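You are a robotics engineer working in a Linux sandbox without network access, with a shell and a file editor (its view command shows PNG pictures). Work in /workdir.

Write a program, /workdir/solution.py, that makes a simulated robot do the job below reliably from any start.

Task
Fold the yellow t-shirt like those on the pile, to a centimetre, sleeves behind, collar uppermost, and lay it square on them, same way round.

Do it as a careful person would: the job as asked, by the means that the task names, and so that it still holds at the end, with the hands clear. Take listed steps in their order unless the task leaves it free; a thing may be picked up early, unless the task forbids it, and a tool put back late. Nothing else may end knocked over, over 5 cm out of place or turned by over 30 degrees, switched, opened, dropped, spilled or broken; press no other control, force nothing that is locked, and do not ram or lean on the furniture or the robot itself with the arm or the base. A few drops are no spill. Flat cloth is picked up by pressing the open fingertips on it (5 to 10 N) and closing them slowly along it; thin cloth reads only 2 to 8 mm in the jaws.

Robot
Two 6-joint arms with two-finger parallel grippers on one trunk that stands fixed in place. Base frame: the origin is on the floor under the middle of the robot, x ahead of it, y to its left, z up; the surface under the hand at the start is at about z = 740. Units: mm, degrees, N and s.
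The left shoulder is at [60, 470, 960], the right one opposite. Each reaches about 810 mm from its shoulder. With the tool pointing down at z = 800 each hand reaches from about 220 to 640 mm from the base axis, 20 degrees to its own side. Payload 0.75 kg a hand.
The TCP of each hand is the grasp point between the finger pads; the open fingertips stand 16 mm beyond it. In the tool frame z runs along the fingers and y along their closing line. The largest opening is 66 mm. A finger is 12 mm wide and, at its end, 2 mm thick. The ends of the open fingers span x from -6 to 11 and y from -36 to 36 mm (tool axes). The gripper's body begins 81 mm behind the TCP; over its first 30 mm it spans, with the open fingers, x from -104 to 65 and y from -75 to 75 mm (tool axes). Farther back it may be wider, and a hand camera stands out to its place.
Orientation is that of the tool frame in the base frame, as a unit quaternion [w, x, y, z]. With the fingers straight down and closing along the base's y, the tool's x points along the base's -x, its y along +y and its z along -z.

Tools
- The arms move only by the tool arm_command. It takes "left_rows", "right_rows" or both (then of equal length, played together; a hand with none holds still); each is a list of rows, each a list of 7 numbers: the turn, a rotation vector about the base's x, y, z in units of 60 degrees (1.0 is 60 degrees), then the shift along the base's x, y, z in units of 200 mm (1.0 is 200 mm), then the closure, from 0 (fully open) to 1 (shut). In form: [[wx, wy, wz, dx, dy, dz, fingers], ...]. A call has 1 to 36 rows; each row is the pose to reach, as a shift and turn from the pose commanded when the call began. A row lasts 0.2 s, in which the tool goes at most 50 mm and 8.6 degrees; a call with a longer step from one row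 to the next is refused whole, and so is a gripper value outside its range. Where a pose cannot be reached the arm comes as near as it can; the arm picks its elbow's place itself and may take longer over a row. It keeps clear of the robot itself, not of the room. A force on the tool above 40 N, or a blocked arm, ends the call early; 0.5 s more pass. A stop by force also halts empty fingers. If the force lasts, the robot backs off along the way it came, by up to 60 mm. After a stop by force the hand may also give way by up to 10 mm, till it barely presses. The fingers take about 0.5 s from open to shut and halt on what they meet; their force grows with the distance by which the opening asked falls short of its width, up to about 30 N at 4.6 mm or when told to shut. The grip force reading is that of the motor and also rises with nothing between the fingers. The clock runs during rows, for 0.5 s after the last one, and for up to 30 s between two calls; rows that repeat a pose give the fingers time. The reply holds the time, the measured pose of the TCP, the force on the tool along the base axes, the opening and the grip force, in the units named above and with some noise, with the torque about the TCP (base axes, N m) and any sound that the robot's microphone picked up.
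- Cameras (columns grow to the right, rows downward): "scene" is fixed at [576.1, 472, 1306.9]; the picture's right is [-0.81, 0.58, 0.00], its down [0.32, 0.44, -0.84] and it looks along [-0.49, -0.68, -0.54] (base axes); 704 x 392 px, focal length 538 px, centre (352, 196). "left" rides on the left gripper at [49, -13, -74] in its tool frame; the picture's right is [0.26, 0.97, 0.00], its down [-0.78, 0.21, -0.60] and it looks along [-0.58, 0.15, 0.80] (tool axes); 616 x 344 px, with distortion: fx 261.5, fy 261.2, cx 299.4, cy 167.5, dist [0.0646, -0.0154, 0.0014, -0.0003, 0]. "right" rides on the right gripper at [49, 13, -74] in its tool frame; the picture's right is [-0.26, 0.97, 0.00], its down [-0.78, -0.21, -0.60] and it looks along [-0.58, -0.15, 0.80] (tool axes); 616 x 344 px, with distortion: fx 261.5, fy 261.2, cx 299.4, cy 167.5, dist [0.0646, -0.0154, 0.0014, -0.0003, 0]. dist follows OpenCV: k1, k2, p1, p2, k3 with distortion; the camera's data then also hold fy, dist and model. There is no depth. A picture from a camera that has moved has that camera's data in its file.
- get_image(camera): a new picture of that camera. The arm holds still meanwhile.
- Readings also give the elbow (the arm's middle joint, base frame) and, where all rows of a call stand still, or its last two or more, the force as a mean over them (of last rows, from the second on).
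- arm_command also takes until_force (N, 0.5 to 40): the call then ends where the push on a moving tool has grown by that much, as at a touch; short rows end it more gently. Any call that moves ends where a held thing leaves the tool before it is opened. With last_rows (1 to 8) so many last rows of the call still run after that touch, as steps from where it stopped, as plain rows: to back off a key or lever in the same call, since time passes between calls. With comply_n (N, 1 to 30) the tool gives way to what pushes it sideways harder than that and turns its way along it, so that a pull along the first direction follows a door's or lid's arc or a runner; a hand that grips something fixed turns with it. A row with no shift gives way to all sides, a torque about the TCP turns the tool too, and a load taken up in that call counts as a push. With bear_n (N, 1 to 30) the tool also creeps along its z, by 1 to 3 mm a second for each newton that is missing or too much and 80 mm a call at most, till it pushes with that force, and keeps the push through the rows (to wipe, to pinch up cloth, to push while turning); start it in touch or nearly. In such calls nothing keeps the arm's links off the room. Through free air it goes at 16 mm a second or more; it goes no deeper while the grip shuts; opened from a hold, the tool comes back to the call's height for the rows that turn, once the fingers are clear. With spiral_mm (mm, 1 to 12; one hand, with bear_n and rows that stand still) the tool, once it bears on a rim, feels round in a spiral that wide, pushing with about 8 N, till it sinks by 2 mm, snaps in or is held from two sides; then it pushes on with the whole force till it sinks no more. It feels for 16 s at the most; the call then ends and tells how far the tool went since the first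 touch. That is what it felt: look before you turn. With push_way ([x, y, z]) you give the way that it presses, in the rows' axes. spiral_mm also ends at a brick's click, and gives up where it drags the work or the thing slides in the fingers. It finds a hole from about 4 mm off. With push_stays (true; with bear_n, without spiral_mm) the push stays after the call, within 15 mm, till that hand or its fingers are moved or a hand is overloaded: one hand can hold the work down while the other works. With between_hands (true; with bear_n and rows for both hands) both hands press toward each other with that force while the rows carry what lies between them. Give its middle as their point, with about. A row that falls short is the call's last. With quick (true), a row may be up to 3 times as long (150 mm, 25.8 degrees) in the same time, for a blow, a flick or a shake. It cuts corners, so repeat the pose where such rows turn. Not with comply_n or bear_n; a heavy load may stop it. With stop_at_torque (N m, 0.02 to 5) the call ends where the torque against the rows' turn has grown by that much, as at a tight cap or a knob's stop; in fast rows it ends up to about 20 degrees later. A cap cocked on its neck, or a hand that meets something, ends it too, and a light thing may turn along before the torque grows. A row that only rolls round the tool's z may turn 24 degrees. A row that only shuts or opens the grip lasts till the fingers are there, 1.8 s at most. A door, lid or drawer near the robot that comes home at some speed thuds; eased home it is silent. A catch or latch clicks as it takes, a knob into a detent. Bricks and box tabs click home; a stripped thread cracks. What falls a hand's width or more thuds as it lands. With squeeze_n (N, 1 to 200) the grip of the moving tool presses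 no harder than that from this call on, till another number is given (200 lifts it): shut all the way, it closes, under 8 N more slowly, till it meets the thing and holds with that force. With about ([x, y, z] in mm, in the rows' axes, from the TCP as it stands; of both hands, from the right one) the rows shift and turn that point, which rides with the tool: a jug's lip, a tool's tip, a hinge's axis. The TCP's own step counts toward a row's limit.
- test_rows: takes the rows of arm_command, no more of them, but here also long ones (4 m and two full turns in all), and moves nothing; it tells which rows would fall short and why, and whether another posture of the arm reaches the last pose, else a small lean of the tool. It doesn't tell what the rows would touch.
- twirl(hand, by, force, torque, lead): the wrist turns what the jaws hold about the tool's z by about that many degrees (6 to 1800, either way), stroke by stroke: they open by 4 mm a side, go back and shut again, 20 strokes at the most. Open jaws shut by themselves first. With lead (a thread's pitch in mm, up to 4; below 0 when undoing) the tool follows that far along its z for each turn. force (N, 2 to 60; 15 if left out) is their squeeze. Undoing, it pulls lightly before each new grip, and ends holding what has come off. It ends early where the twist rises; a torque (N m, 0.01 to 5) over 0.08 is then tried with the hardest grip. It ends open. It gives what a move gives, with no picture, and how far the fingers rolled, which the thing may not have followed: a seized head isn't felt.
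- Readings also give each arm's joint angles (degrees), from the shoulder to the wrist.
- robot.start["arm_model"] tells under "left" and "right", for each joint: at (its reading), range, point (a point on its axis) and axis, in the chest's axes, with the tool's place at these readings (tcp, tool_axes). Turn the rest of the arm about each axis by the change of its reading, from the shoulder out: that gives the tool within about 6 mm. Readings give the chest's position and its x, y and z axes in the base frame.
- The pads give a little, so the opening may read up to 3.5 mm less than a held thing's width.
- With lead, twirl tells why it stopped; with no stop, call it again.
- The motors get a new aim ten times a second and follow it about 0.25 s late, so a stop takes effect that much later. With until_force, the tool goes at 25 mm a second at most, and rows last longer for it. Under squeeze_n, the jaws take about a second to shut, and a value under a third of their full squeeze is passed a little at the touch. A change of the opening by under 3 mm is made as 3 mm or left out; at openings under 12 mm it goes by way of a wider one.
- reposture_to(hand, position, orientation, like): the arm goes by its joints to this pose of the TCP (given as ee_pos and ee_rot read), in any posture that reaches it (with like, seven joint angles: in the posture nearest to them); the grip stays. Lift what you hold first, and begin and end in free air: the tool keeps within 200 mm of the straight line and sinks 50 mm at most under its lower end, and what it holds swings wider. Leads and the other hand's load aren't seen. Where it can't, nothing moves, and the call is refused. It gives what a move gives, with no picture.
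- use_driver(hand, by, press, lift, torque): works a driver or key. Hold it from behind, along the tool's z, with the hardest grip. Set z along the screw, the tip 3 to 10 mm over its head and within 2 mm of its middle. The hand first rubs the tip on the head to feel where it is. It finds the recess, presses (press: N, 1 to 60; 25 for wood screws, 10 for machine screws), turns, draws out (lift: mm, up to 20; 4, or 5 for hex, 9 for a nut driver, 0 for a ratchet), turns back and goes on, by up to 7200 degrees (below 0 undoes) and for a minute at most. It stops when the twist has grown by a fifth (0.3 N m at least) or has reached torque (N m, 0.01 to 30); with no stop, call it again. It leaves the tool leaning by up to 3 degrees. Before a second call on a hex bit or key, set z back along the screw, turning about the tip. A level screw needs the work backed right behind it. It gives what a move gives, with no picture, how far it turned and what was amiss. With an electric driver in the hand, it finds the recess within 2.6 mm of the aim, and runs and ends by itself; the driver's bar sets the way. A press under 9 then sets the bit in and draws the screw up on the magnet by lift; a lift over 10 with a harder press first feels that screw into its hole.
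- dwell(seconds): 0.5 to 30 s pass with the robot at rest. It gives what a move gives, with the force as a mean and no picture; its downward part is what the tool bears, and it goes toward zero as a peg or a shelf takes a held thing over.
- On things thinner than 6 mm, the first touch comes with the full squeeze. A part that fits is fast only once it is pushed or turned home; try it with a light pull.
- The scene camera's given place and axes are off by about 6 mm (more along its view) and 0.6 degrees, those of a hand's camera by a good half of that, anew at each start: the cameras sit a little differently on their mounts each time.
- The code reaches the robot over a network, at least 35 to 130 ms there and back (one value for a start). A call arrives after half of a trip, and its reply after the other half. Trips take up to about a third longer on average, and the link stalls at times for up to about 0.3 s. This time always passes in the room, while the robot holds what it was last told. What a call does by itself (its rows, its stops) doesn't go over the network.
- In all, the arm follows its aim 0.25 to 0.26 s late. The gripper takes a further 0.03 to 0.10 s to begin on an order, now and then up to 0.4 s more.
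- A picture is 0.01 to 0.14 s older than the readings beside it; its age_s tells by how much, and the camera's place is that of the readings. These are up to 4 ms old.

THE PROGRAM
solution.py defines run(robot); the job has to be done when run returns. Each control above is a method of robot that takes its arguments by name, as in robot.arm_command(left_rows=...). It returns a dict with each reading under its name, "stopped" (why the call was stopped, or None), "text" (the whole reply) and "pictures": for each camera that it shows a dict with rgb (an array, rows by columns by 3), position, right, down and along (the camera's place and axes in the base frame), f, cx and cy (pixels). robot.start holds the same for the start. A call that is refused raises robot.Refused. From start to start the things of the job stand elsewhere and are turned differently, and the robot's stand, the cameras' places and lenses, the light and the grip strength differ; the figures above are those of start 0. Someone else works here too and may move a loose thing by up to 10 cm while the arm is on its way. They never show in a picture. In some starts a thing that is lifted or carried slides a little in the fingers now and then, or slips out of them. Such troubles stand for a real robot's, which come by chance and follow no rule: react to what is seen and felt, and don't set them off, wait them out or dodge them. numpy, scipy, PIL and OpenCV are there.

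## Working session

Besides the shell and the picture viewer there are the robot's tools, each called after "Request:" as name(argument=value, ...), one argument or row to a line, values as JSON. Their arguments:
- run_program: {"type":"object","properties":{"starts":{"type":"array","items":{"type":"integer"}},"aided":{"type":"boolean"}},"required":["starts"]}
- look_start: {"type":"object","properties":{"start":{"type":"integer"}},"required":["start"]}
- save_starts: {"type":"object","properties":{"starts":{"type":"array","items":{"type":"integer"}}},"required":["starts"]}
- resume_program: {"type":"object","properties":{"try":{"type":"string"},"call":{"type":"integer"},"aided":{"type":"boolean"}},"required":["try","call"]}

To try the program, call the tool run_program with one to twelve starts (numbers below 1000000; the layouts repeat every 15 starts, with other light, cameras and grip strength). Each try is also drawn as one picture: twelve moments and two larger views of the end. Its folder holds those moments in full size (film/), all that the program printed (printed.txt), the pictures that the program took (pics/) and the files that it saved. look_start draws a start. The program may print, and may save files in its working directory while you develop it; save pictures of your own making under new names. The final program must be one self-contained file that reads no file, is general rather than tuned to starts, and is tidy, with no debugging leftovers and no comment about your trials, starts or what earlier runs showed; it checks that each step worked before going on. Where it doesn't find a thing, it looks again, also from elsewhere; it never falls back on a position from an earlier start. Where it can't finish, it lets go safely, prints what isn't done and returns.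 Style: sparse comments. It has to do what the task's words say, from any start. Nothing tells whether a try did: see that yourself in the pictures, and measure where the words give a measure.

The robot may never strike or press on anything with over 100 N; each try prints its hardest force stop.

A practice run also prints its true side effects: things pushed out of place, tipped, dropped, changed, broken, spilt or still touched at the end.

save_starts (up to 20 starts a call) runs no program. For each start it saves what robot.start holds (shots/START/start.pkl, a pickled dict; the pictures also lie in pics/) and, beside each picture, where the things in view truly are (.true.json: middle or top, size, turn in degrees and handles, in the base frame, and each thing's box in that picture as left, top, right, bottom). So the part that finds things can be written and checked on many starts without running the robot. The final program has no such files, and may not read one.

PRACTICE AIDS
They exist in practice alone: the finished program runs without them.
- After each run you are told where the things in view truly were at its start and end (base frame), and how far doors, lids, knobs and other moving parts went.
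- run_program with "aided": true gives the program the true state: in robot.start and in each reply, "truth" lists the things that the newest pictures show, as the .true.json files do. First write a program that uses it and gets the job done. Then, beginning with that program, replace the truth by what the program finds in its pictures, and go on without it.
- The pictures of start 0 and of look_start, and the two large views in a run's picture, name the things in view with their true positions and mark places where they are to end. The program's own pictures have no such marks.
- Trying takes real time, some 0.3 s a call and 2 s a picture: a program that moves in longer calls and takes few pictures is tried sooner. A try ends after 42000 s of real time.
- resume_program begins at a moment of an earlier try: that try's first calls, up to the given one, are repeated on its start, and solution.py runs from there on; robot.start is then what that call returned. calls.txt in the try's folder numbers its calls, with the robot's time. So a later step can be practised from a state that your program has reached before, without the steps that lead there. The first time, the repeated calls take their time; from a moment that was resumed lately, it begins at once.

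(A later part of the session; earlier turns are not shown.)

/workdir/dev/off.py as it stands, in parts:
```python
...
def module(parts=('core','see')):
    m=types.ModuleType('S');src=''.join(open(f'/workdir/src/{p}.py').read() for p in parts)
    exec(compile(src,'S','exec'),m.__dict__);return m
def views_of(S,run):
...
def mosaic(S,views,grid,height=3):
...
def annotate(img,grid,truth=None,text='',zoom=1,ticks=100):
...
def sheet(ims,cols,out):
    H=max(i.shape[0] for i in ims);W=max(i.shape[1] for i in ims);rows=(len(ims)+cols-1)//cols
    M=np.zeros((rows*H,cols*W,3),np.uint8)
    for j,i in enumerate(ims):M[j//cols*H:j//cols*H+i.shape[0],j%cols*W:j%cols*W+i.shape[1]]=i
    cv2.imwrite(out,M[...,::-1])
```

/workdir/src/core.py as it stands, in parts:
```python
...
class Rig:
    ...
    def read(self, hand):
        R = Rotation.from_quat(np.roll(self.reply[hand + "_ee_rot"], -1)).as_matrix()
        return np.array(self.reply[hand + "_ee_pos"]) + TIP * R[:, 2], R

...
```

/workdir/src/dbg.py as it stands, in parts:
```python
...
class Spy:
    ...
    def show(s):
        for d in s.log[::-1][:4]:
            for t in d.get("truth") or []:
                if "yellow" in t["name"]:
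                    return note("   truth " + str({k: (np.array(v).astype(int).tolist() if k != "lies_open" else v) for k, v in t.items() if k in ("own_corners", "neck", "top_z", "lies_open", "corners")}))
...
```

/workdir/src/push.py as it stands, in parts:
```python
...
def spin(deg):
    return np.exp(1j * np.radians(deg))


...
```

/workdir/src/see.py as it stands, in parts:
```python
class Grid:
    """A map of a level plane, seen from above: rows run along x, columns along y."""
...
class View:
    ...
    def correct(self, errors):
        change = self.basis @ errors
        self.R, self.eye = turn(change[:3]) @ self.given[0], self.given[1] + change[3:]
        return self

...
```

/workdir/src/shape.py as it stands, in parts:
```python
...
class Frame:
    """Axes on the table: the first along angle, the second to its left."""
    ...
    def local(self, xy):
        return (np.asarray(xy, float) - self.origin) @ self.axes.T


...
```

Request:
run_program(
  starts=[75,76,77,78,79,81,82,84,85,87,88,99],
  aided=true,
)

```text
start 75: the program ran to its end; ended at 314 s after 171 calls; force stops 0; side effects: none; picture: runs/019_start75/film.png
truly, at the start (base frame, mm): small yellow t-shirt middle [336.0, 7.0, 763.0], its own corners (two of the hem, then the upper outer ends) [[245.0, 19.0, 742.0], [291.0, -60.0, 755.0], [357.0, -94.0, 751.0], [338.0, 115.0, 741.0]], the middle of its top edge [425.0, -61.0, 754.0], 24% lying open; folded small t-shirt middle [333.0, -369.0, 791.0], turned -93.0 degrees; folded small t-shirt middle [335.0, -364.0, 770.0], turned -92.0 degrees; folded small t-shirt middle [328.0, -370.0, 750.0], turned -94.0 degrees
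truly, at the end (base frame, mm): small yellow t-shirt middle [339.0, -361.0, 813.0], its own corners (two of the hem, then the upper outer ends) [[408.0, -257.0, 768.0], [406.0, -462.0, 799.0], [345.0, -374.0, 809.0], [358.0, -389.0, 826.0]], the middle of its top edge [430.0, -367.0, 791.0], 28% lying open; folded small t-shirt middle [317.0, -360.0, 791.0], turned -93.0 degrees; folded small t-shirt middle [340.0, -360.0, 770.0], turned -91.0 degrees; folded small t-shirt middle [337.0, -353.0, 750.0], turned -92.0 degrees
stacked 157 by 177 mm, 8 mm off the pile's middle

start 76: the program ran to its end; ended at 473 s after 243 calls; force stops 3, the hardest at 55 N; side effects: tee pile was pushed out of place; picture: runs/019_start76/film.png
truly, at the start (base frame, mm): small yellow t-shirt middle [391.0, 152.0, 763.0], its own corners (two of the hem, then the upper outer ends) [[305.0, 124.0, 742.0], [381.0, 72.0, 755.0], [456.0, 70.0, 751.0], [347.0, 250.0, 741.0]], the middle of its top edge [501.0, 129.0, 754.0], 24% lying open; folded small t-shirt middle [544.0, -160.0, 791.0], turned -78.0 degrees; folded small t-shirt middle [544.0, -151.0, 770.0], turned -77.0 degrees; folded small t-shirt middle [540.0, -159.0, 750.0], turned -80.0 degrees
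truly, at the end (base frame, mm): small yellow t-shirt middle [529.0, -162.0, 811.0], its own corners (two of the hem, then the upper outer ends) [[584.0, -73.0, 778.0], [605.0, -155.0, 810.0], [562.0, -176.0, 809.0], [558.0, -166.0, 827.0]], the middle of its top edge [613.0, -135.0, 794.0], 27% lying open; folded small t-shirt middle [489.0, -170.0, 791.0], turned -68.0 degrees; folded small t-shirt middle [485.0, -173.0, 770.0], turned -65.0 degrees; folded small t-shirt middle [481.0, -174.0, 750.0], turned -65.0 degrees
stack: the force on the tool passed its limit at 45 N
stacked 166 by 168 mm, 8 mm off the pile's middle
push: the force on the tool passed its limit at 55 N
push: the force on the tool passed its limit at 47 N

start 77: the program ran to its end; ended at 310 s after 165 calls; force stops 0; side effects: none; picture: runs/019_start77/film.png
truly, at the start (base frame, mm): small yellow t-shirt middle [317.0, 79.0, 763.0], its own corners (two of the hem, then the upper outer ends) [[234.0, 42.0, 742.0], [315.0, -1.0, 755.0], [390.0, 4.0, 751.0], [263.0, 172.0, 741.0]], the middle of its top edge [429.0, 68.0, 754.0], 24% lying open; folded small t-shirt middle [425.0, -164.0, 791.0], turned -88.0 degrees; folded small t-shirt middle [426.0, -157.0, 770.0], turned -87.0 degrees; folded small t-shirt middle [421.0, -165.0, 750.0], turned -90.0 degrees; shallow washing basket middle [670.0, 545.0, 767.0], turned -84.0 degrees
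truly, at the end (base frame, mm): small yellow t-shirt middle [431.0, -173.0, 811.0], its own corners (two of the hem, then the upper outer ends) [[487.0, -81.0, 775.0], [521.0, -266.0, 781.0], [450.0, -148.0, 807.0], [471.0, -180.0, 818.0]], the middle of its top edge [519.0, -156.0, 789.0], 29% lying open; folded small t-shirt middle [408.0, -181.0, 791.0], turned -75.0 degrees; folded small t-shirt middle [407.0, -170.0, 770.0], turned -72.0 degrees; folded small t-shirt middle [405.0, -172.0, 750.0], turned -74.0 degrees
turn_sleeves: the right hand caught no cloth
stacked 161 by 180 mm, 6 mm off the pile's middle

start 78: the program ran to its end; ended at 381 s after 200 calls; force stops 1, the hardest at 46 N; side effects: none; picture: runs/019_start78/film.png
truly, at the start (base frame, mm): small yellow t-shirt middle [419.0, 7.0, 763.0], its own corners (two of the hem, then the upper outer ends) [[330.0, 26.0, 742.0], [369.0, -57.0, 755.0], [433.0, -96.0, 751.0], [430.0, 114.0, 741.0]], the middle of its top edge [503.0, -68.0, 754.0], 24% lying open; folded small t-shirt middle [420.0, -316.0, 791.0], turned -106.0 degrees; folded small t-shirt middle [419.0, -312.0, 770.0], turned -105.0 degrees; folded small t-shirt middle [412.0, -317.0, 750.0], turned -107.0 degrees
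truly, at the end (base frame, mm): small yellow t-shirt middle [403.0, -325.0, 811.0], its own corners (two of the hem, then the upper outer ends) [[495.0, -240.0, 797.0], [454.0, -382.0, 806.0], [419.0, -351.0, 806.0], [388.0, -282.0, 810.0]], the middle of its top edge [487.0, -358.0, 789.0], 29% lying open; folded small t-shirt middle [373.0, -297.0, 791.0], turned -98.0 degrees; folded small t-shirt middle [392.0, -309.0, 770.0], turned -97.0 degrees; folded small t-shirt middle [387.0, -305.0, 750.0], turned -98.0 degrees
stack: the force on the tool passed its limit at 46 N
stack: the held thing left the tool
stacked 158 by 184 mm, 19 mm off the pile's middle

start 79: the program ran to its end; ended at 392 s after 214 calls; force stops 1, the hardest at 40 N; side effects: tee pile was pushed out of place; picture: runs/019_start79/film.png
truly, at the start (base frame, mm): small yellow t-shirt middle [433.0, -40.0, 763.0], its own corners (two of the hem, then the upper outer ends) [[350.0, -76.0, 742.0], [430.0, -120.0, 755.0], [505.0, -115.0, 751.0], [379.0, 53.0, 741.0]], the middle of its top edge [545.0, -51.0, 754.0], 24% lying open; folded small t-shirt middle [380.0, -417.0, 791.0], turned -84.0 degrees; folded small t-shirt middle [381.0, -408.0, 770.0], turned -83.0 degrees; folded small t-shirt middle [376.0, -415.0, 750.0], turned -86.0 degrees
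truly, at the end (base frame, mm): small yellow t-shirt middle [370.0, -412.0, 793.0], its own corners (two of the hem, then the upper outer ends) [[449.0, -334.0, 793.0], [459.0, -493.0, 792.0], [398.0, -459.0, 786.0], [401.0, -411.0, 786.0]], the middle of its top edge [467.0, -409.0, 783.0], 30% lying open; folded small t-shirt middle [372.0, -407.0, 770.0], turned -87.0 degrees; folded small t-shirt middle [381.0, -399.0, 750.0], turned -78.0 degrees; folded small t-shirt middle [406.0, -572.0, 750.0], turned -83.0 degrees
comb: the shirt doesn't lie flat
fold_sleeves: the force on the tool passed its limit at 40 N
stacked 171 by 158 mm, 5 mm off the pile's middle

start 81: the program ran to its end; ended at 305 s after 166 calls; force stops 1, the hardest at 40 N; side effects: none; picture: runs/019_start81/film.png
truly, at the start (base frame, mm): small yellow t-shirt middle [433.0, 173.0, 763.0], its own corners (two of the hem, then the upper outer ends) [[346.0, 148.0, 742.0], [419.0, 94.0, 755.0], [494.0, 89.0, 751.0], [392.0, 272.0, 741.0]], the middle of its top edge [542.0, 146.0, 754.0], 24% lying open; folded small t-shirt middle [506.0, -248.0, 791.0], turned -62.0 degrees; folded small t-shirt middle [503.0, -244.0, 770.0], turned -61.0 degrees; folded small t-shirt middle [501.0, -251.0, 750.0], turned -64.0 degrees
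truly, at the end (base frame, mm): small yellow t-shirt middle [499.0, -235.0, 808.0], its own corners (two of the hem, then the upper outer ends) [[546.0, -116.0, 787.0], [598.0, -307.0, 752.0], [514.0, -235.0, 806.0], [529.0, -267.0, 819.0]], the middle of its top edge [588.0, -200.0, 797.0], 33% lying open; folded small t-shirt middle [488.0, -240.0, 791.0], turned -67.0 degrees; folded small t-shirt middle [480.0, -234.0, 770.0], turned -59.0 degrees; folded small t-shirt middle [474.0, -235.0, 750.0], turned -60.0 degrees
stacked 170 by 192 mm, 9 mm off the pile's middle
push: the force on the tool passed its limit at 40 N

start 82: the program ran to its end; ended at 224 s after 116 calls; force stops 1, the hardest at 40 N; side effects: none; picture: runs/019_start82/film.png
truly, at the start (base frame, mm): small yellow t-shirt middle [352.0, -69.0, 763.0], its own corners (two of the hem, then the upper outer ends) [[262.0, -82.0, 742.0], [328.0, -146.0, 755.0], [401.0, -161.0, 751.0], [324.0, 35.0, 741.0]], the middle of its top edge [457.0, -110.0, 754.0], 24% lying open; folded small t-shirt middle [444.0, -279.0, 791.0], turned -63.0 degrees; folded small t-shirt middle [441.0, -275.0, 770.0], turned -62.0 degrees; folded small t-shirt middle [439.0, -281.0, 750.0], turned -64.0 degrees
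truly, at the end (base frame, mm): small yellow t-shirt middle [430.0, -50.0, 748.0], its own corners (two of the hem, then the upper outer ends) [[628.0, -1.0, 755.0], [621.0, -112.0, 746.0], [330.0, -4.0, 778.0], [332.0, -85.0, 745.0]], the middle of its top edge [258.0, -51.0, 742.0], 49% lying open; folded small t-shirt middle [449.0, -290.0, 791.0], turned -72.0 degrees; folded small t-shirt middle [452.0, -289.0, 770.0], turned -73.0 degrees; folded small t-shirt middle [451.0, -290.0, 750.0], turned -74.0 degrees
fold_half: the right hand caught no cloth
fold_half: the force on the tool passed its limit at 40 N
Not done: fold_half failed

start 84: the program ran to its end; ended at 407 s after 221 calls; force stops 3, the hardest at 60 N; side effects: tee pile was pushed out of place; picture: runs/019_start84/film.png
truly, at the start (base frame, mm): small yellow t-shirt middle [350.0, 28.0, 763.0], its own corners (two of the hem, then the upper outer ends) [[259.0, 19.0, 742.0], [322.0, -48.0, 755.0], [395.0, -65.0, 751.0], [327.0, 133.0, 741.0]], the middle of its top edge [453.0, -17.0, 754.0], 24% lying open; folded small t-shirt middle [341.0, -170.0, 791.0], turned -106.0 degrees; folded small t-shirt middle [341.0, -166.0, 770.0], turned -105.0 degrees; folded small t-shirt middle [334.0, -170.0, 750.0], turned -107.0 degrees
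truly, at the end (base frame, mm): small yellow t-shirt middle [354.0, 86.0, 797.0], its own corners (two of the hem, then the upper outer ends) [[478.0, 164.0, 742.0], [408.0, -50.0, 788.0], [352.0, 53.0, 806.0], [391.0, 89.0, 808.0]], the middle of its top edge [437.0, 91.0, 784.0], 32% lying open; folded small t-shirt middle [297.0, 59.0, 791.0], turned -95.0 degrees; folded small t-shirt middle [329.0, 62.0, 770.0], turned -96.0 degrees; folded small t-shirt middle [329.0, 62.0, 750.0], turned -96.0 degrees
fold_sleeves: the force on the tool passed its limit at 40 N
stack: the arm was blocked
stack: the force on the tool passed its limit at 48 N
stack: the force on the tool passed its limit at 60 N
Not done: stack failed
Not done: the pile can't be made out

start 85: the program ran to its end; ended at 421 s after 234 calls; force stops 1, the hardest at 40 N; side effects: tee pile was pushed out of place; picture: runs/019_start85/film.png
truly, at the start (base frame, mm): small yellow t-shirt middle [425.0, -96.0, 763.0], its own corners (two of the hem, then the upper outer ends) [[334.0, -102.0, 742.0], [394.0, -171.0, 755.0], [466.0, -192.0, 751.0], [406.0, 9.0, 741.0]], the middle of its top edge [525.0, -146.0, 754.0], 24% lying open; folded small t-shirt middle [504.0, -377.0, 791.0], turned -88.0 degrees; folded small t-shirt middle [505.0, -371.0, 770.0], turned -87.0 degrees; folded small t-shirt middle [500.0, -379.0, 750.0], turned -90.0 degrees
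truly, at the end (base frame, mm): small yellow t-shirt middle [475.0, -328.0, 796.0], its own corners (two of the hem, then the upper outer ends) [[538.0, -262.0, 754.0], [584.0, -348.0, 816.0], [494.0, -361.0, 806.0], [441.0, -300.0, 807.0]], the middle of its top edge [539.0, -261.0, 806.0], 27% lying open; folded small t-shirt middle [523.0, -362.0, 791.0], turned -74.0 degrees; folded small t-shirt middle [582.0, -369.0, 770.0], turned -67.0 degrees; folded small t-shirt middle [567.0, -372.0, 750.0], turned -70.0 degrees
draw_out: the left hand caught no cloth
fold_sleeves: the force on the tool passed its limit at 40 N
stacked 170 by 185 mm, 15 mm off the pile's middle
Not done: the pile isn't back in its place

start 87: the program ran to its end; ended at 218 s after 122 calls; force stops 0; side effects: none; picture: runs/019_start87/film.png
truly, at the start (base frame, mm): small yellow t-shirt middle [314.0, -13.0, 763.0], its own corners (two of the hem, then the upper outer ends) [[234.0, -56.0, 742.0], [318.0, -94.0, 755.0], [392.0, -82.0, 751.0], [252.0, 75.0, 741.0]], the middle of its top edge [426.0, -15.0, 754.0], 24% lying open; folded small t-shirt middle [366.0, -243.0, 791.0], turned -87.0 degrees; folded small t-shirt middle [367.0, -236.0, 770.0], turned -86.0 degrees; folded small t-shirt middle [362.0, -244.0, 750.0], turned -89.0 degrees
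truly, at the end (base frame, mm): small yellow t-shirt middle [480.0, 15.0, 747.0], its own corners (two of the hem, then the upper outer ends) [[652.0, 140.0, 742.0], [642.0, -140.0, 753.0], [475.0, -138.0, 749.0], [419.0, 195.0, 741.0]], the middle of its top edge [462.0, 36.0, 754.0], 66% lying open; folded small t-shirt middle [370.0, -252.0, 791.0], turned -86.0 degrees; folded small t-shirt middle [372.0, -247.0, 770.0], turned -85.0 degrees; folded small t-shirt middle [367.0, -251.0, 750.0], turned -87.0 degrees
turn_sleeves: the shirt doesn't lie where it should
turn_sleeves: the shirt doesn't lie where it should
turn_sleeves: the shirt doesn't lie where it should
lay_flat: turn_sleeves failed
turn_sleeves: the shirt doesn't lie where it should
turn_sleeves: the shirt doesn't lie where it should
turn_sleeves: the shirt doesn't lie where it should
lay_flat: turn_sleeves failed
Not done: lay_flat failed

start 88: the program ran to its end; ended at 318 s after 165 calls; force stops 0; side effects: none; picture: runs/019_start88/film.png
truly, at the start (base frame, mm): small yellow t-shirt middle [367.0, -86.0, 763.0], its own corners (two of the hem, then the upper outer ends) [[276.0, -89.0, 742.0], [335.0, -160.0, 755.0], [406.0, -183.0, 751.0], [352.0, 20.0, 741.0]], the middle of its top edge [467.0, -139.0, 754.0], 24% lying open; folded small t-shirt middle [457.0, -324.0, 791.0], turned -121.0 degrees; folded small t-shirt middle [455.0, -320.0, 770.0], turned -120.0 degrees; folded small t-shirt middle [446.0, -320.0, 750.0], turned -123.0 degrees
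truly, at the end (base frame, mm): small yellow t-shirt middle [446.0, -322.0, 814.0], its own corners (two of the hem, then the upper outer ends) [[560.0, -286.0, 805.0], [466.0, -442.0, 814.0], [481.0, -317.0, 806.0], [476.0, -349.0, 819.0]], the middle of its top edge [537.0, -359.0, 806.0], 30% lying open; folded small t-shirt middle [447.0, -325.0, 791.0], turned -115.0 degrees; folded small t-shirt middle [447.0, -324.0, 770.0], turned -113.0 degrees; folded small t-shirt middle [444.0, -320.0, 750.0], turned -114.0 degrees
stacked 176 by 184 mm, 4 mm off the pile's middle

start 99: the program ran to its end; ended at 68 s after 31 calls; force stops 0; side effects: tee pile was pushed out of place; picture: runs/019_start99/film.png
truly, at the start (base frame, mm): small yellow t-shirt middle [350.0, 28.0, 763.0], its own corners (two of the hem, then the upper outer ends) [[259.0, 19.0, 742.0], [322.0, -47.0, 755.0], [395.0, -65.0, 751.0], [327.0, 133.0, 741.0]], the middle of its top edge [453.0, -17.0, 754.0], 24% lying open; folded small t-shirt middle [341.0, -170.0, 791.0], turned -106.0 degrees; folded small t-shirt middle [341.0, -166.0, 770.0], turned -105.0 degrees; folded small t-shirt middle [334.0, -170.0, 750.0], turned -107.0 degrees
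truly, at the end (base frame, mm): small yellow t-shirt middle [350.0, 28.0, 763.0], its own corners (two of the hem, then the upper outer ends) [[259.0, 19.0, 742.0], [322.0, -47.0, 755.0], [395.0, -65.0, 751.0], [327.0, 133.0, 741.0]], the middle of its top edge [453.0, -17.0, 754.0], 24% lying open; folded small t-shirt middle [282.0, -167.0, 791.0], turned -92.0 degrees; folded small t-shirt middle [284.0, -163.0, 770.0], turned -91.0 degrees; folded small t-shirt middle [285.0, -167.0, 750.0], turned -96.0 degrees
Not done: the pile can't be made out
```

```bash
cd /workdir; cat > tmp/show.py <<'E'
import sys,re;sys.path.insert(0,'/workdir/dev')
from off import *
S=module(('core','see','shape'))
def load(run):
    L,V,arms=views_of(S,run);e=pickle.load(open(f'/workdir/runs/{run}/cal.pkl','rb'))
    for v in V:v.correct(e)
    return L,V
def marks(run):
    """(tag, last call number, line) for the notes that follow a survey"""
    out=[];n=0
    for l in open(f'/workdir/runs/{run}/notes.txt'):
        m=re.match(r'\[(\d+)\] t=',l)
        if m:n=int(m.group(1))
        elif re.match(r'hem |widths|packet|STACK|flat|cuffs',l):
            t=l.split()[0]
            if out and out[-1][1]==n:
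                if t in('STACK','flat'):out[-1]=(t,n,l)
            else:out.append((t,n,l))
    return out
if __name__=='__main__':
    # show.py cols res tags run...   tags: comma list, with [i] selection e.g. hem,flat,widths-1,packet0,STACK
    ims=[];cols=int(sys.argv[1]);res=float(sys.argv[2])
    for run in sys.argv[4:]:
        L,V=load(run);M=marks(run)
        for spec in sys.argv[3].split(','):
            tag,i=re.match(r'([A-Za-z]+)(-?\d*)',spec).groups();sel=[m for m in M if m[0]==tag]
            if i:sel=sel[int(i):][:1] or [None]
            for m in sel:
                if m is None:ims.append(np.zeros((9,9,3),np.uint8));continue
                t,n,l=m;W=[v for v in V if n-3<=v.n<=n+2 and v.camera!='scene'];h=8
                g={'widths':((230,-150),(680,150)),'packet':((430,-150),(710,150))}.get(t,((220,-250),(700,250)));g=g2=S.Grid(*g,res);tr=W[-1].truth
                if t=='packet':h=22
                if t=='STACK':
                    v=[float(x) for x in re.findall(r'-?\d+\.?\d*',l)];F=S.Frame(v[4:6],v[6]);h=80
                    g=S.Grid((-140,-150),(140,150),res);g2=S.Grid((-140,-150),(140,150),res);g2.xy=F(g.xy);tr=None
                im,px=annotate(mosaic(S,W,g2,h),g,tr,f'{run[9:]} {n}')
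                if t=='STACK':cv2.rectangle(im,px([99.5,90]),px([-99.5,-90]),(255,0,0))
                ims.append(im)
    sheet(ims,cols,'/workdir/tmp/a.png')
E
python tmp/show.py 8 2.2 hem0,hem1,hem2,flat-1 runs_dummy 2>/dev/null; python tmp/show.py 8 2.2 hem0,hem1,hem2,flat-1 019_start{75,76,77,78,79,81,82,84,85,87,88}
```

```text
(no output)
```

View /workdir/tmp/a.png

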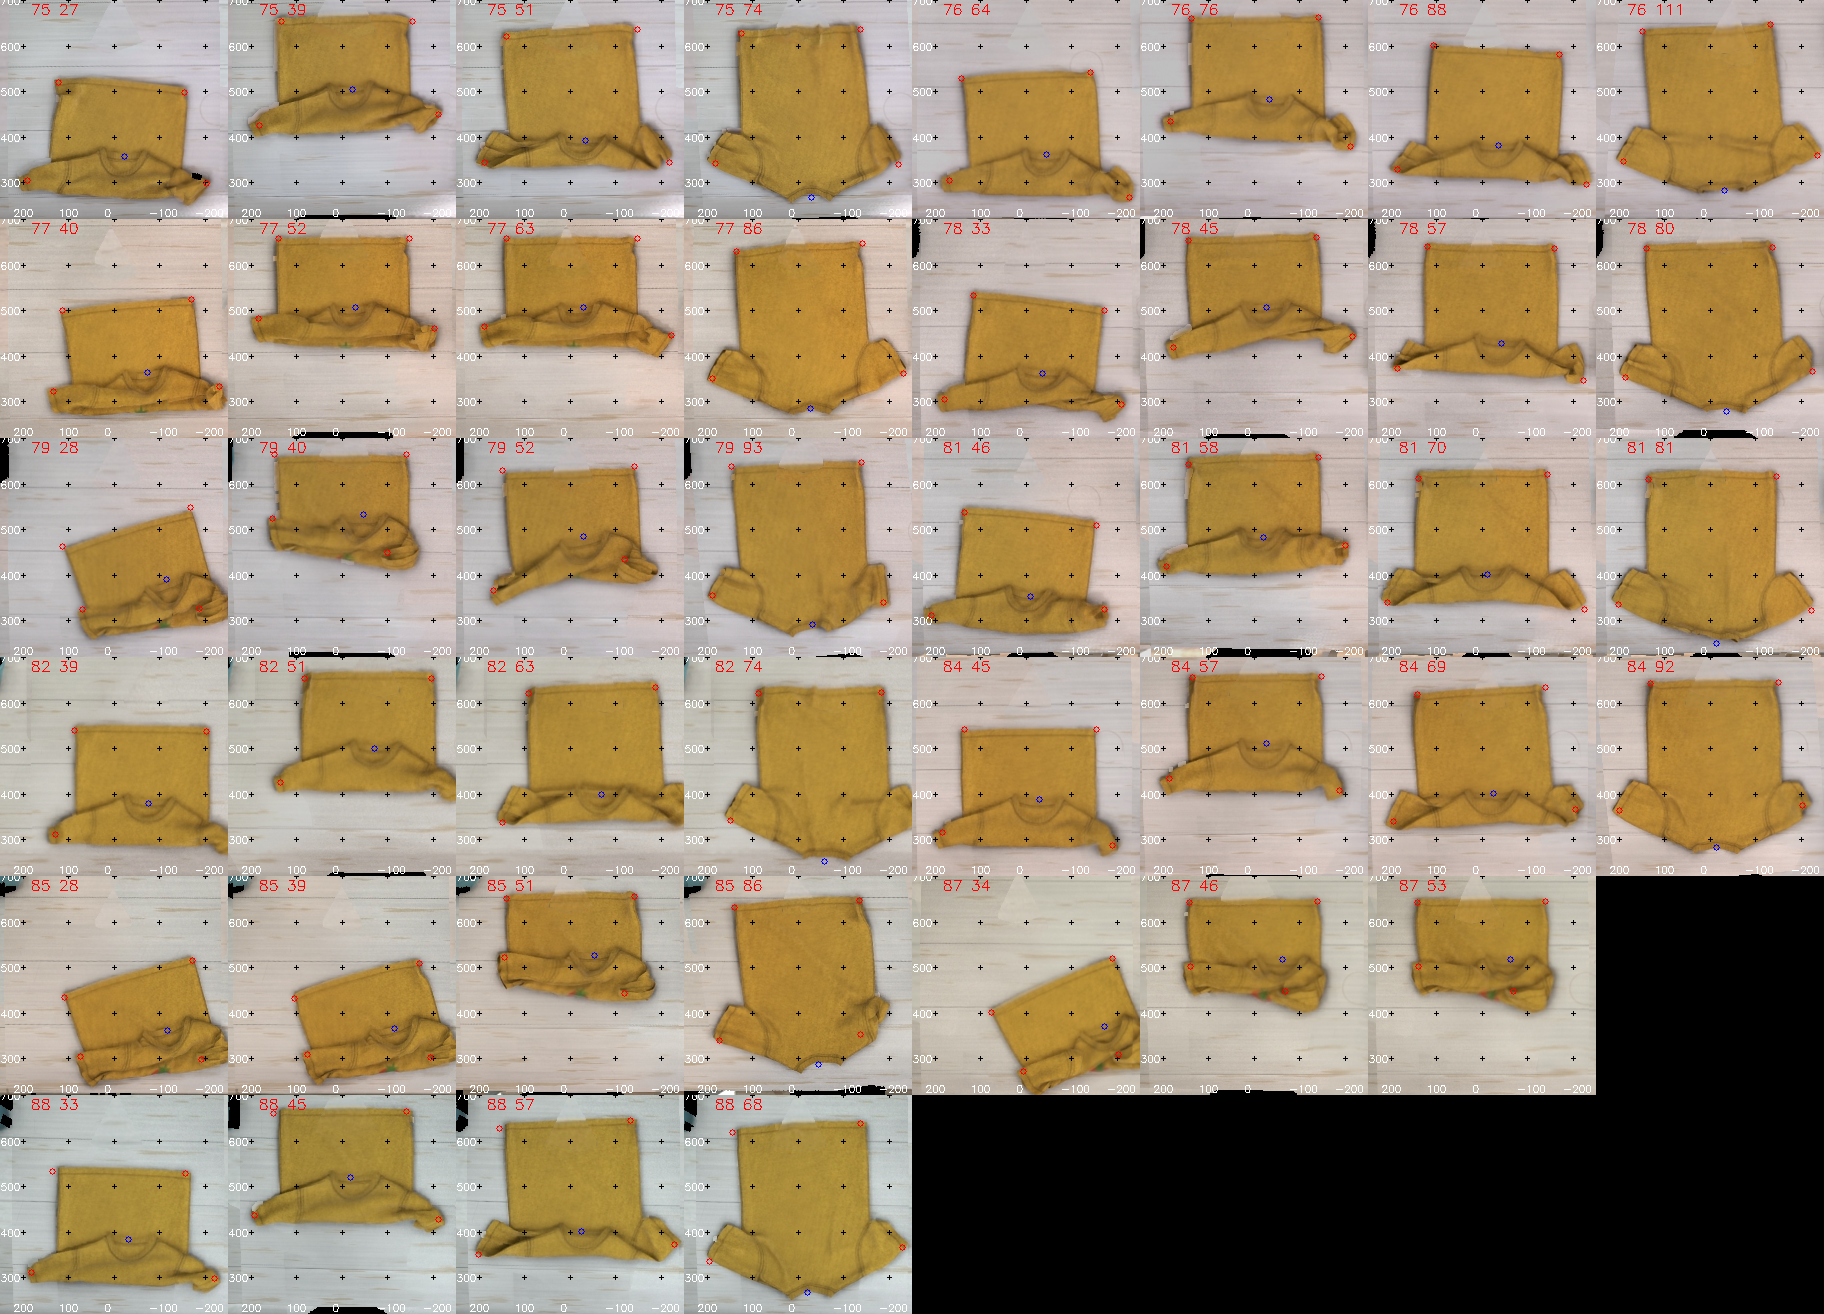

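```bash
cd /workdir; grep -h cuffs runs/019_*/notes.txt | sed 's/array//g;s/np.float64//g'; python tmp/show.py 12 2 widths0,widths-1,packet0,STACK-1 019_start{75,76,77,78,79,81,82,84,85,88}; for k in 75 76 77 78 79 81 82 84 85 88; do echo "== $k $(head -1 runs/019_start$k/notes.txt)"; grep -E "^(widths|half|STACK)" runs/019_start$k/notes.txt | sed 's/  */ /g;s/\. / /g'; grep -m1 packet runs/019_start$k/notes.txt| sed 's/  */ /g;s/\. / /g'; done
```

```text
cuffs [(([318., 101.]), -150), (([376., -71.]), 38)]
cuffs [(([338., 227.]), -128), (([461.,  92.]), 57)]
cuffs [(([250., 151.]), -125), (([390.,  30.]), 63)]
cuffs [(([412., 101.]), -156), (([452., -77.]), 30)]
cuffs [(([363.,  28.]), -123), (([498., -96.]), 63)]
cuffs [(([387., 251.]), -130), (([507., 118.]), 57)]
cuffs [(([317.,  12.]), -135), (([ 416., -143.]), 22)]
cuffs [(([308., 116.]), -137), (([403., -44.]), 45)]
cuffs [(([392.,  -9.]), -140), (([ 479., -174.]), 45)]
cuffs [(([246.,  50.]), -117), (([392., -60.]), 63)]
cuffs [(([480., 130.]), -169), (([ 446., -137.]), 163)]
cuffs [(([335.,  -6.]), -144), (([ 414., -173.]), 40)]
== 75 {}
widths [ 70.5 81.5 82 87 97 104 ] [ 81.5 88 85.5 91 95 104 ]
half 35.0 45.5
half 38.0 59.0
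STACK [7 2.] 157 177 [ 352 -211.] 27.8
packet [569 -10.] L 186 W 204 [88 91.5 93 ] [95.5 84 88.5] [ 91.5 96 102.5 107 112 ] [101.5 99.5 103.5 100.5 106 ]
== 76 {'du': -10, 'narrow': 94}
widths [86 83 79.5 84.5 84.5 87.5] [ 80.5 83 80 77.5 110 120.5]
widths [86 83 81.5 84.5 86.5 89.5] [80.5 83 80.5 77.5 72.5 70.5]
half 51.0 63.0
half 42.0 58.0
STACK [ 7 -3.] 166 168 [ 361 -172.] 38.4
packet [569 9.] L 170 W 180 [86 86 84.] [84.5 74 82.5] [87 86.5 90.5 95.5 97 ] [87.5 88 88.5 88.5 89 ]
== 77 {'du': 6, 'fold': 82, 'hbrush': 0.4}
widths [ 81.5 80 84 88 99.5 110.5] [ 80.5 86 88 87.5 100 105.5]
half 44.0 59.5
half 41.5 58.5
STACK [6 1.] 161 180 [ 371 -197.] 35.2
packet [566 -4.] L 182 W 205 [87.5 88.5 85.5] [94.5 81.5 89.5] [ 94.5 99 103 107.5 107 ] [101 101 105 104.5 102 ]
== 78 {'du': -18, 'fold': 86, 'narrow': 94, 'redraw': 1}
widths [82.5 88.5 84 85.5 88 91.5] [ 87.5 82 80 76.5 110 116 ]
widths [82.5 88.5 84 85.5 90 93.5] [87.5 83.5 80 76 70 62.5]
half 53.0 62.0
half 39.0 65.0
STACK [ 15 -12.] 158 184 [ 355 -181.] 34.0
packet [569 2.] L 178 W 185 [83.5 88 90.5] [90.5 80 79 ] [ 82 87.5 91.5 101.5 97.5] [94 92.5 92.5 90.5 94.5]
== 79 {'shake': 1, 'du': -8, 'fold': 81, 'high': 105}
widths [74 72.5 74.5 82 85.5 88 ] [92 87.5 85.5 89.5 94.5 98 ]
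half 43.5 52.0
half 43.0 69.5
STACK [5 1.] 171 158 [ 334 -149.] 4.1
packet [570 -9.] L 182 W 195 [86.5 85.5 90 ] [94.5 78.5 91.5] [ 89.5 91.5 95.5 102 104 ] [ 92.5 94.5 98.5 100 108 ]
== 81 {'hemu': 60, 'hemw': 76, 'w': 74}
widths [ 71.5 75 78.5 86 95.5 101.5] [ 82 88.5 93 95.5 103.5 108 ]
half 39.0 47.5
half 33.0 58.0
STACK [ 9 -1.] 170 192 [ 359 -206.] 34.5
packet [552 -15.] L 188 W 218 [89.5 91 89 ] [98 86.5 93 ] [104 106 106 110 115.5] [ 95 105.5 115.5 120 114 ]
== 82 {'cgap': (40, 62), 'cturn': (0, 25), 'du': -18, 'fold': 82, 'hwide': -6}
widths [71 74.5 74 77 82 85.5] [76.5 81 79 78.5 77.5 78 ]
half 38.5 47.5
half 32.5 60.0
half 34.5 44.5
half 34.5 48.0
== 84 {'redraw': 1, 'du': 0, 'hemu': 25, 'tbrush': 0.8}
widths [ 74.5 81 84 91 100 108.5] [ 95 96.5 93.5 96.5 100 105 ]
half 41.5 50.5
half 43.5 73.0
packet [568 -13.] L 177 W 211 [87.5 89 88 ] [88.5 82.5 87.5] [101 104.5 104 107.5 113 ] [102.5 103 105.5 106 106.5]
== 85 {'du': -10, 'narrow': 94, 'roll': 18, 'deep': 19}
widths [85 84 83 87.5 87.5 90 ] [ 96.5 92.5 82.5 93.5 127 132.5]
widths [85 85 83.5 89.5 91.5 95.5] [96.5 94.5 87 87.5 81 70.5]
half 37.0 63.0
half 47.0 74.5
STACK [ 11 -10.] 170 185 [ 361 -163.] 20.2
packet [582 -9.] L 179 W 199 [85.5 89.5 90.5] [90 79 90.5] [ 91.5 95.5 100.5 104 105 ] [104 99 100 99 97.5]
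== 88 {'pull': 20, 'du': -5, 'brush': 1.0, 'hbrush': 1.2, 'high': 140}
widths [70.5 76.5 77.5 83 92 99 ] [ 86.5 87 86 88.5 96 102.5]
half 32.5 45.5
half 43.5 64.5
STACK [4 0.] 176 184 [ 353 -188.] 35.9
packet [555 -15.] L 181 W 201 [86.5 88.5 86 ] [89.5 81.5 94 ] [ 94.5 98 101.5 100.5 103.5] [ 97.5 98.5 100 103 106.5]
```

View /workdir/tmp/a.png

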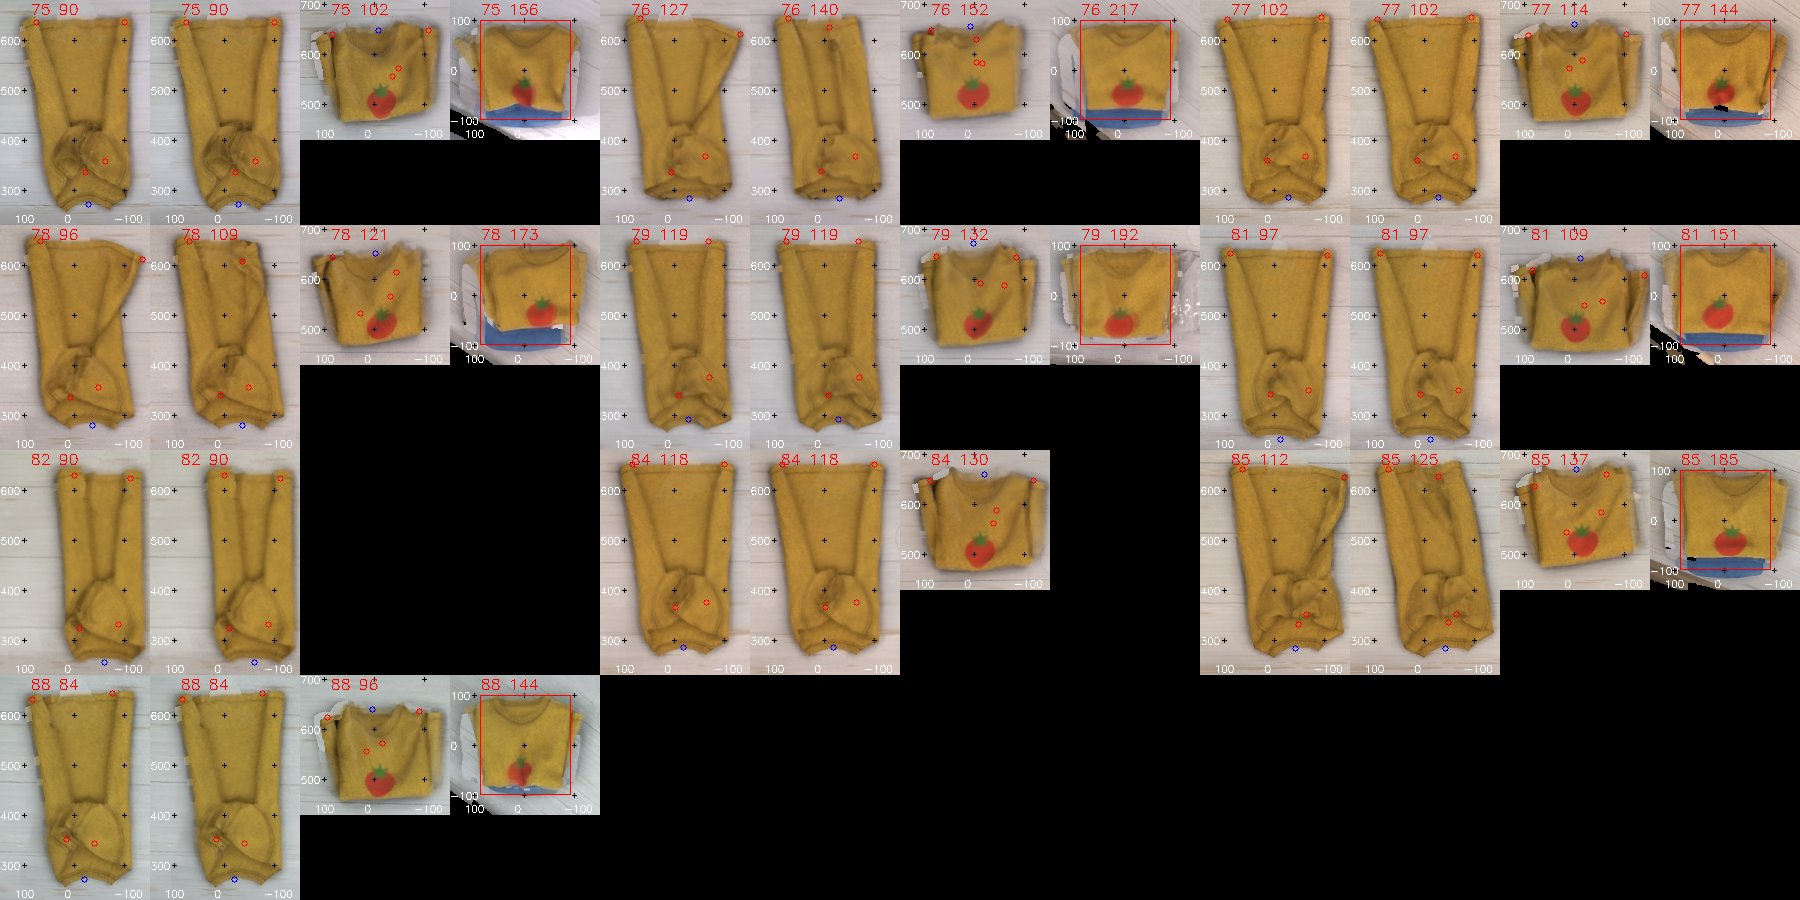

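```bash
cd /workdir; cat > tmp/pl.py <<'E'
import sys,re
for k in sys.argv[2:]:
    print('==',k);last=''
    for l in open(f'/workdir/runs/{sys.argv[1]}_start{k}/notes.txt'):
        l=l.rstrip()
        if l.startswith('['):last=l
        if l.startswith('push'):
            v=re.findall(r"'(\w)\w+'|(-?\d+\.?\d*(?:e-?\d+)?)",l.replace('np.complex128','').replace('np.float64',''));print('push',*[a or round(float(b)) for a,b in v],end=' ')
        elif l.startswith('pile seen'):print('| seen',re.sub(r'\s+',' ',l[10:]),end='')
        elif l.startswith('   pile'):print(l[7:].replace(' ',''))
        elif re.match('TRANSFER|STACK',l):print(l[:14])
        elif 'STOPPED' in l:print('\n  ',last[:110],l[22:70],re.findall(r'\((?:hand on|arm|finger)[^)]*\)',l))
        elif '!!' in l and 'reach' not in l:print('  ',last[:6],l[5:90])
E
python tmp/pl.py 019 76 79 84 85 99 78 | cut -c1-190
```

```text
== 76
push r 525 -75 | seen [ 574. -246.] 29 1.4 1.0[(573,-242,28),(570,-240,29),(566,-242,25)]
push r 570 -146 | seen [ 589. -302.] 13 1.4 1.0[(589,-299,13),(588,-292,14),(584,-290,10)]
push r 611 -204 | seen [ 599. -419.] 8 1.6 1.0[(599,-417,7),(599,-410,9),(596,-410,5)]
push r 633 -506 | seen [ 593. -366.] 4 1.4 1.0[(593,-363,4),(594,-360,7),(592,-361,4)]
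push r 631 -273 | seen [ 591. -427.] -4 1.4 1.0[(591,-425,-3),(593,-425,0),(590,-424,-4)]
push r 628 -520 | seen [ 585. -371.] 8 1.6 1.0[(586,-368,7),(587,-366,11),(585,-366,8)]
push push push r 641 -454 | seen [ 558. -302.] 32 1.5 1.0[(557,-298,32),(558,-306,36),(558,-307,33)]
push r 643 -354 | seen [ 473. -214.] 44 1.6 1.0[(471,-210,44),(472,-219,48),(473,-221,46)]
push r 551 -263 | seen [ 390. -127.] 35 1.4 1.0[(389,-124,35),(390,-134,39),(390,-135,37)]
push r 478 -176 | seen [ 380. -116.] 42 1.5 1.0[(378,-113,42),(378,-122,46),(379,-124,45)]
push l 438 -33 | seen [ 350. -150.] 47 1.5 1.0[(348,-146,47),(348,-154,51),(350,-156,50)]
push l 329 -40 | seen [ 361. -172.] 38 1.4 1.0[(360,-168,39),(360,-178,43),(360,-176,43)]
TRANSFER 0.0

   [200] t=394.6 r=15 rows=7 | l [492  91 741] F[ 5 -4  0] o37.6 | r [510 -79 748] F[7 6 0] o14.0 row 2 (left hand): the force on the tool passed  []
STACK [ 7. -3.
[(340,-182,39),(360,-178,43),(360,-176,43)]
push r 305 -101 | seen [ 422. -237.] 22 5.0 0.9[(390,-240,21),(413,-231,26),(413,-229,27)]
push r 338 -294 | seen [ 509. -179.] 25 6.3 1.0[(477,-184,24),(474,-190,28),(470,-191,28)]
push r 418 -221 
   [234] t=457.4 r=25 rows=8 | r [ 406 -225  791] F[-2 -2  3] o0.9 row 3 (right hand): the force on the tool passed []
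| seen [ 518. -167.] 21 6.8 1.0[(481,-173,21),(478,-178,25),(474,-178,25)]
push r 425 -203 
   [239] t=466.2 r=29 rows=3 | r [ 408 -206  794] F[0 1 0] o0.4 row 3 (right hand): the force on the tool passed []
| seen [ 529. -162.] 22 7.7 1.0[(489,-170,22),(485,-173,25),(481,-174,25)]
== 79

   [101] t=186.8 r=51 rows=7 | l [387 -43 755] F[-4  8  0] o26.2 row 7 (left hand): the force on the tool passed  []
push r 374 -509 | seen [ 351. -328.] 11 2.2 1.0[(364,-320,12),(366,-321,12),(375,-408,5)]
push r 347 -420 | seen [ 340. -237.] 9 2.1 1.0[(352,-230,10),(356,-240,10),(375,-408,5)]
push r 333 -329 | seen [ 334. -179.] 13 2.5 1.0[(347,-172,14),(356,-219,9),(375,-408,5)]
push l 292 -96 | seen [ 341. -195.] 15 2.4 1.0[(354,-189,15),(357,-220,9),(375,-408,5)]
push r 342 -288 | seen [ 338. -185.] 13 2.4 1.0[(352,-178,14),(357,-219,9),(375,-408,5)]
push r 336 -277 | seen [ 335. -159.] 8 2.6 1.0[(348,-152,9),(356,-218,9),(375,-408,5)]
push r 326 -252 | seen [ 334. -149.] 4 2.6 1.0[(347,-142,5),(356,-218,9)]
TRANSFER 38.81
STACK [5. 1.] 
[(347,-142,5),(356,-218,9)]
push r 327 -59 | seen [ 340. -228.] 0 5.0 0.96[(349,-217,1),(357,-224,10),(375,-408,5)]
push r 340 -138 | seen [ 344. -338.] 1 5.2 0.98[(355,-326,1),(365,-321,10),(385,-494,5)]
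push r 321 -248 | seen [ 359. -417.] 2 5.5 1.0[(372,-407,3),(381,-399,12),(406,-572,7)]
== 84
push l 425 -99 | seen [ 319. -192.] -25 1.3 1.0[(321,-193,-25),(320,-190,-24),(318,-188,-24)]
push l 317 -92 | seen [ 311. -247.] -5 1.3 1.0[(312,-247,-5),(313,-242,-4),(311,-241,-5)]
push r 319 -157 | seen [ 311. -379.] 5 1.7 1.0[(311,-377,4),(311,-369,6),(309,-369,5)]

   [100] t=200.5 r=53 rows=7 | l [385 -52 770] F[ 1 -1 -1] o26.6 row 7 (left hand): the force on the tool passed  []
push r 275 -473 | seen [ 327. -296.] -7 1.5 1.0[(328,-295,-8),(325,-297,-8),(322,-297,-8)]
push r 316 -385 | seen [ 326. -226.] 11 1.4 1.0[(327,-225,10),(324,-225,11),(323,-227,11)]
push r 320 -318 | seen [ 315. -136.] 10 1.3 1.0[(318,-136,9),(315,-136,10),(314,-137,10)]
push r 309 -229 | seen [311. -93.] 7 1.5 1.0[(314,-94,7),(311,-94,7),(311,-95,8)]
push r 278 -188 | seen [312. -79.] 2 1.6 1.0[(315,-79,1),(313,-81,2),(312,-82,2)]
push r 293 -170 | seen [324. 42.] -7 1.3 1.0[(328,40,-6),(325,37,-5),(324,36,-5)]
push r 292 -45 | seen [328. 72.] -9 1.4 1.0[(333,69,-9),(329,67,-8),(329,66,-8)]
TRANSFER 35.05

   [186] t=352.6 r=47 rows=7 | l [291 166 836] F[0 1 4] o26.4 | r [263   2 824] F[ 0 -2  2] o26.4 row 7 (left hand): the arm was blocked (hand on  ['(hand on the other arm)']

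   [196] t=366.1 r=50 rows=4 | l [322 157 778] F[ 3 -1 -2] o46.0 | r [298  20 814] F[1 1 5] o45.8 row 2 (right hand): the force on the tool passed []

   [206] t=380.3 r=48 rows=4 | l [321 154 785] F[1 2 2] o40.9 | r [307  16 813] F[-1 -3  6] o49.5 row 3 (right hand): the force on the tool passed []
push l 278 172 | seen [225. 63.] 1 24.4 0.74[(297,59,-5),(329,62,-6),(329,62,-6)]
| seen [225. 62.] 1 27.9 0.74[(297,59,-5),(329,62,-6),(329,62,-6)]
| seen [226. 63.] 4 29.5 0.77[(297,59,-5),(329,62,-6),(329,62,-6)]
== 85

   [94] t=170.7 r=50 rows=7 | l [391 -52 757] F[-3  4  1] o26.2 row 7 (left hand): the force on the tool passed  []
push r 552 -468 | seen [ 463. -282.] 30 1.4 1.0[(460,-278,31),(458,-279,32),(457,-286,30)]
push r 527 -348 | seen [ 393. -181.] 40 1.6 1.0[(388,-178,40),(385,-184,42),(386,-191,39)]
push r 451 -250 | seen [ 367. -140.] 30 1.5 1.0[(362,-139,31),(360,-140,32),(359,-145,29)]
push l 360 -41 | seen [ 378. -184.] 16 1.4 1.0[(374,-182,17),(373,-176,18),(372,-175,16)]
push r 445 -258 | seen [ 361. -163.] 20 1.6 1.0[(357,-161,21),(360,-158,21),(358,-158,20)]
TRANSFER 0.0
STACK [ 11. -1
[(338,-169,20),(360,-158,21),(358,-158,20)]
push r 309 -87 | seen [ 436. -285.] 13 10.1 1.0[(397,-281,18),(419,-270,20),(418,-269,18)]
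push r 395 -202 | seen [ 478. -400.] 9 11.3 1.0[(439,-389,7),(462,-377,11),(461,-376,9)]
push r 383 -437 | seen [ 445. -349.] 21 12.5 0.5[(454,-338,30),(513,-326,28),(503,-333,24)]
| seen [ 446. -353.] 25 12.8 1.0[(454,-338,30),(513,-326,28),(503,-333,24)]
| seen [ 452. -362.] 44 10.7 1.0[(454,-338,30)]
push r 405 -282 | seen [ 494. -377.] 43 4.7 1.0[(529,-389,32),(579,-366,25),(564,-369,21)]
push r 482 -266 | seen [ 498. -379.] 41 5.9 0.88[(533,-395,29),(581,-369,24),(566,-372,20)]
push r 490 -268 | seen [ 500. -380.] 38 5.9 0.88[(534,-395,28),(582,-369,23),(567,-372,20)]
push r 503 -492 | seen [ 494. -344.] 25 6.2 0.95[(523,-362,16),(582,-369,23),(567,-372,20)]
== 99
push r 452 -132 | seen [ 304. -172.] -6 1.5 1.0[(305,-171,-6),(306,-166,-6),(308,-171,-10)]
push r 405 -161 | seen [ 282. -169.] -3 11.2 0.6[(282,-167,-2),(284,-163,-1),(285,-167,-6)]
| seen [ 283. -168.] -3 10.9 0.6[(282,-167,-2),(284,-163,-1),(285,-167,-6)]
| seen [ 281. -168.] -2 9.9 0.64[(282,-167,-2),(284,-163,-1)]
push == 78
push r 405 -216 | seen [ 423. -362.] -12 1.3 1.0[(421,-362,-11),(421,-358,-10),(413,-358,-12)]
push r 448 -459 | seen [ 401. -270.] 28 1.4 1.0[(397,-269,29),(400,-270,28),(394,-274,26)]
push r 444 -349 | seen [ 355. -181.] 34 1.3 1.0[(351,-181,34),(353,-186,33),(348,-189,31)]
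TRANSFER 0.0

   [145] t=277.0 r=22 rows=7 | l [478  81 742] F[ 4 -4  6] o33.7 | r [512 -90 739] F[9 6 1] o9.4 row 2 (left hand): the force on the tool passed  ['(hand on the other arm)']

   [156] t=293.8 r=76 rows=7 | l [494  85 752] F[ 1 -3  0] o0.0 | r [523 -72 752] F[1 0 0] o7.5 row 7 (left hand): the held thing left the tool; []
STACK [ 15. -1
[(334,-188,35),(353,-186,33),(348,-189,31)]
push r 305 -107 | seen [ 421. -273.] 19 10.8 1.0[(376,-260,18),(397,-249,17),(390,-251,15)]
push r 454 -166 | seen [ 408. -330.] -2 9.9 1.0[(369,-309,-7),(391,-312,-7),(386,-307,-8)]
push r 340 -418 | seen [ 407. -328.] -5 8.6 1.0[(371,-306,-8),(391,-312,-7),(386,-307,-8)]
push r 356 -414 | seen [ 410. -319.] -4 8.4 1.0[(373,-297,-8),(392,-309,-7),(387,-305,-8)]
```

```bash
cd /workdir; python - <<'E'
import re,glob,numpy as np,sys
sys.path.insert(0,'dev');from off import module
S=module(('core','see','shape','prim','push'))
rows=[]
for f in sorted(glob.glob('runs/019_*/notes.txt')):
    cur=None;plan=None;st=False;T=open(f).read().split('\n');zs=None
    for i,l in enumerate(T):
        if l.startswith('home'):v=[float(x) for x in re.findall(r'-?\d+\.?\d*',l)];cur=(complex(*v[:2]),v[2])
        if l.startswith('STACK'):
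            st=True;v=[float(x) for x in re.findall(r'-?\d+\.?\d*',l)];t=eval(T[i+1][9:]);F=S.Frame(v[4:6],v[6])
            print(f[14:16],v[:4],'corners',F.local(np.array(t['corners'])[:,:2]).round().astype(int).tolist(),'hem',F.local(np.array(t['own_corners'])[:2,:2]).round().astype(int).tolist(),'neck',F.local(t['neck'][:2]).round(),t['neck'][2],t['top_z'])
        if l.startswith('push') and 'None' not in l:plan=eval(l[5:].replace('array(','np.array(').replace('\n','')) if l[5]=='(' else None; raw=' '.join(T[i:i+3]); 
        if l.startswith('push') and 'None' not in l:
            raw=raw[raw.index('[')+1:raw.index(']')];plan=eval('['+re.sub(r"(['\)])\s+",r"\1,",raw)+']')
            z=[re.findall(r'\| \w \[\s*(-?\d+)\s+(-?\d+)\s+(\d+)\]',x) for x in T[i:i+8] if x.startswith('[')]
        if l.startswith('pile seen') and plan and not st:
            v=[float(x) for x in re.findall(r'-?\d+\.?\d*',l)];new=(complex(*v[:2]),v[2]);d=S.spin(plan[3])
            p=(plan[4]-cur[0])/d;a=(new[0]-cur[0])/d
            rows.append([int(f[14:16]),p.real,p.imag,plan[5]-cur[1],a.real-p.real,a.imag-p.imag,new[1]-plan[5],((plan[2]-plan[1])/d).imag,int(z[2][0][2])-740]);cur=new;plan=None
R=np.array(rows);np.set_printoptions(suppress=True,linewidth=200)
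print('n',len(R),'mean err',R[:,4:7].mean(0).round(1),'sd',R[:,4:7].std(0).round(1))
for j in(4,5,6):print(np.linalg.lstsq(np.c_[R[:,1:4],np.ones(len(R))],R[:,j],rcond=None)[0].round(2))
print('z',sorted(R[:,8].astype(int).tolist()),R[R[:,0]==79,8])
print(R[np.abs(R[:,4:7]).max(1)>13].round().astype(int))
E
```

```text
Traceback (most recent call last):
  File "<stdin>", line 14, in <module>
ValueError: substring not found
```

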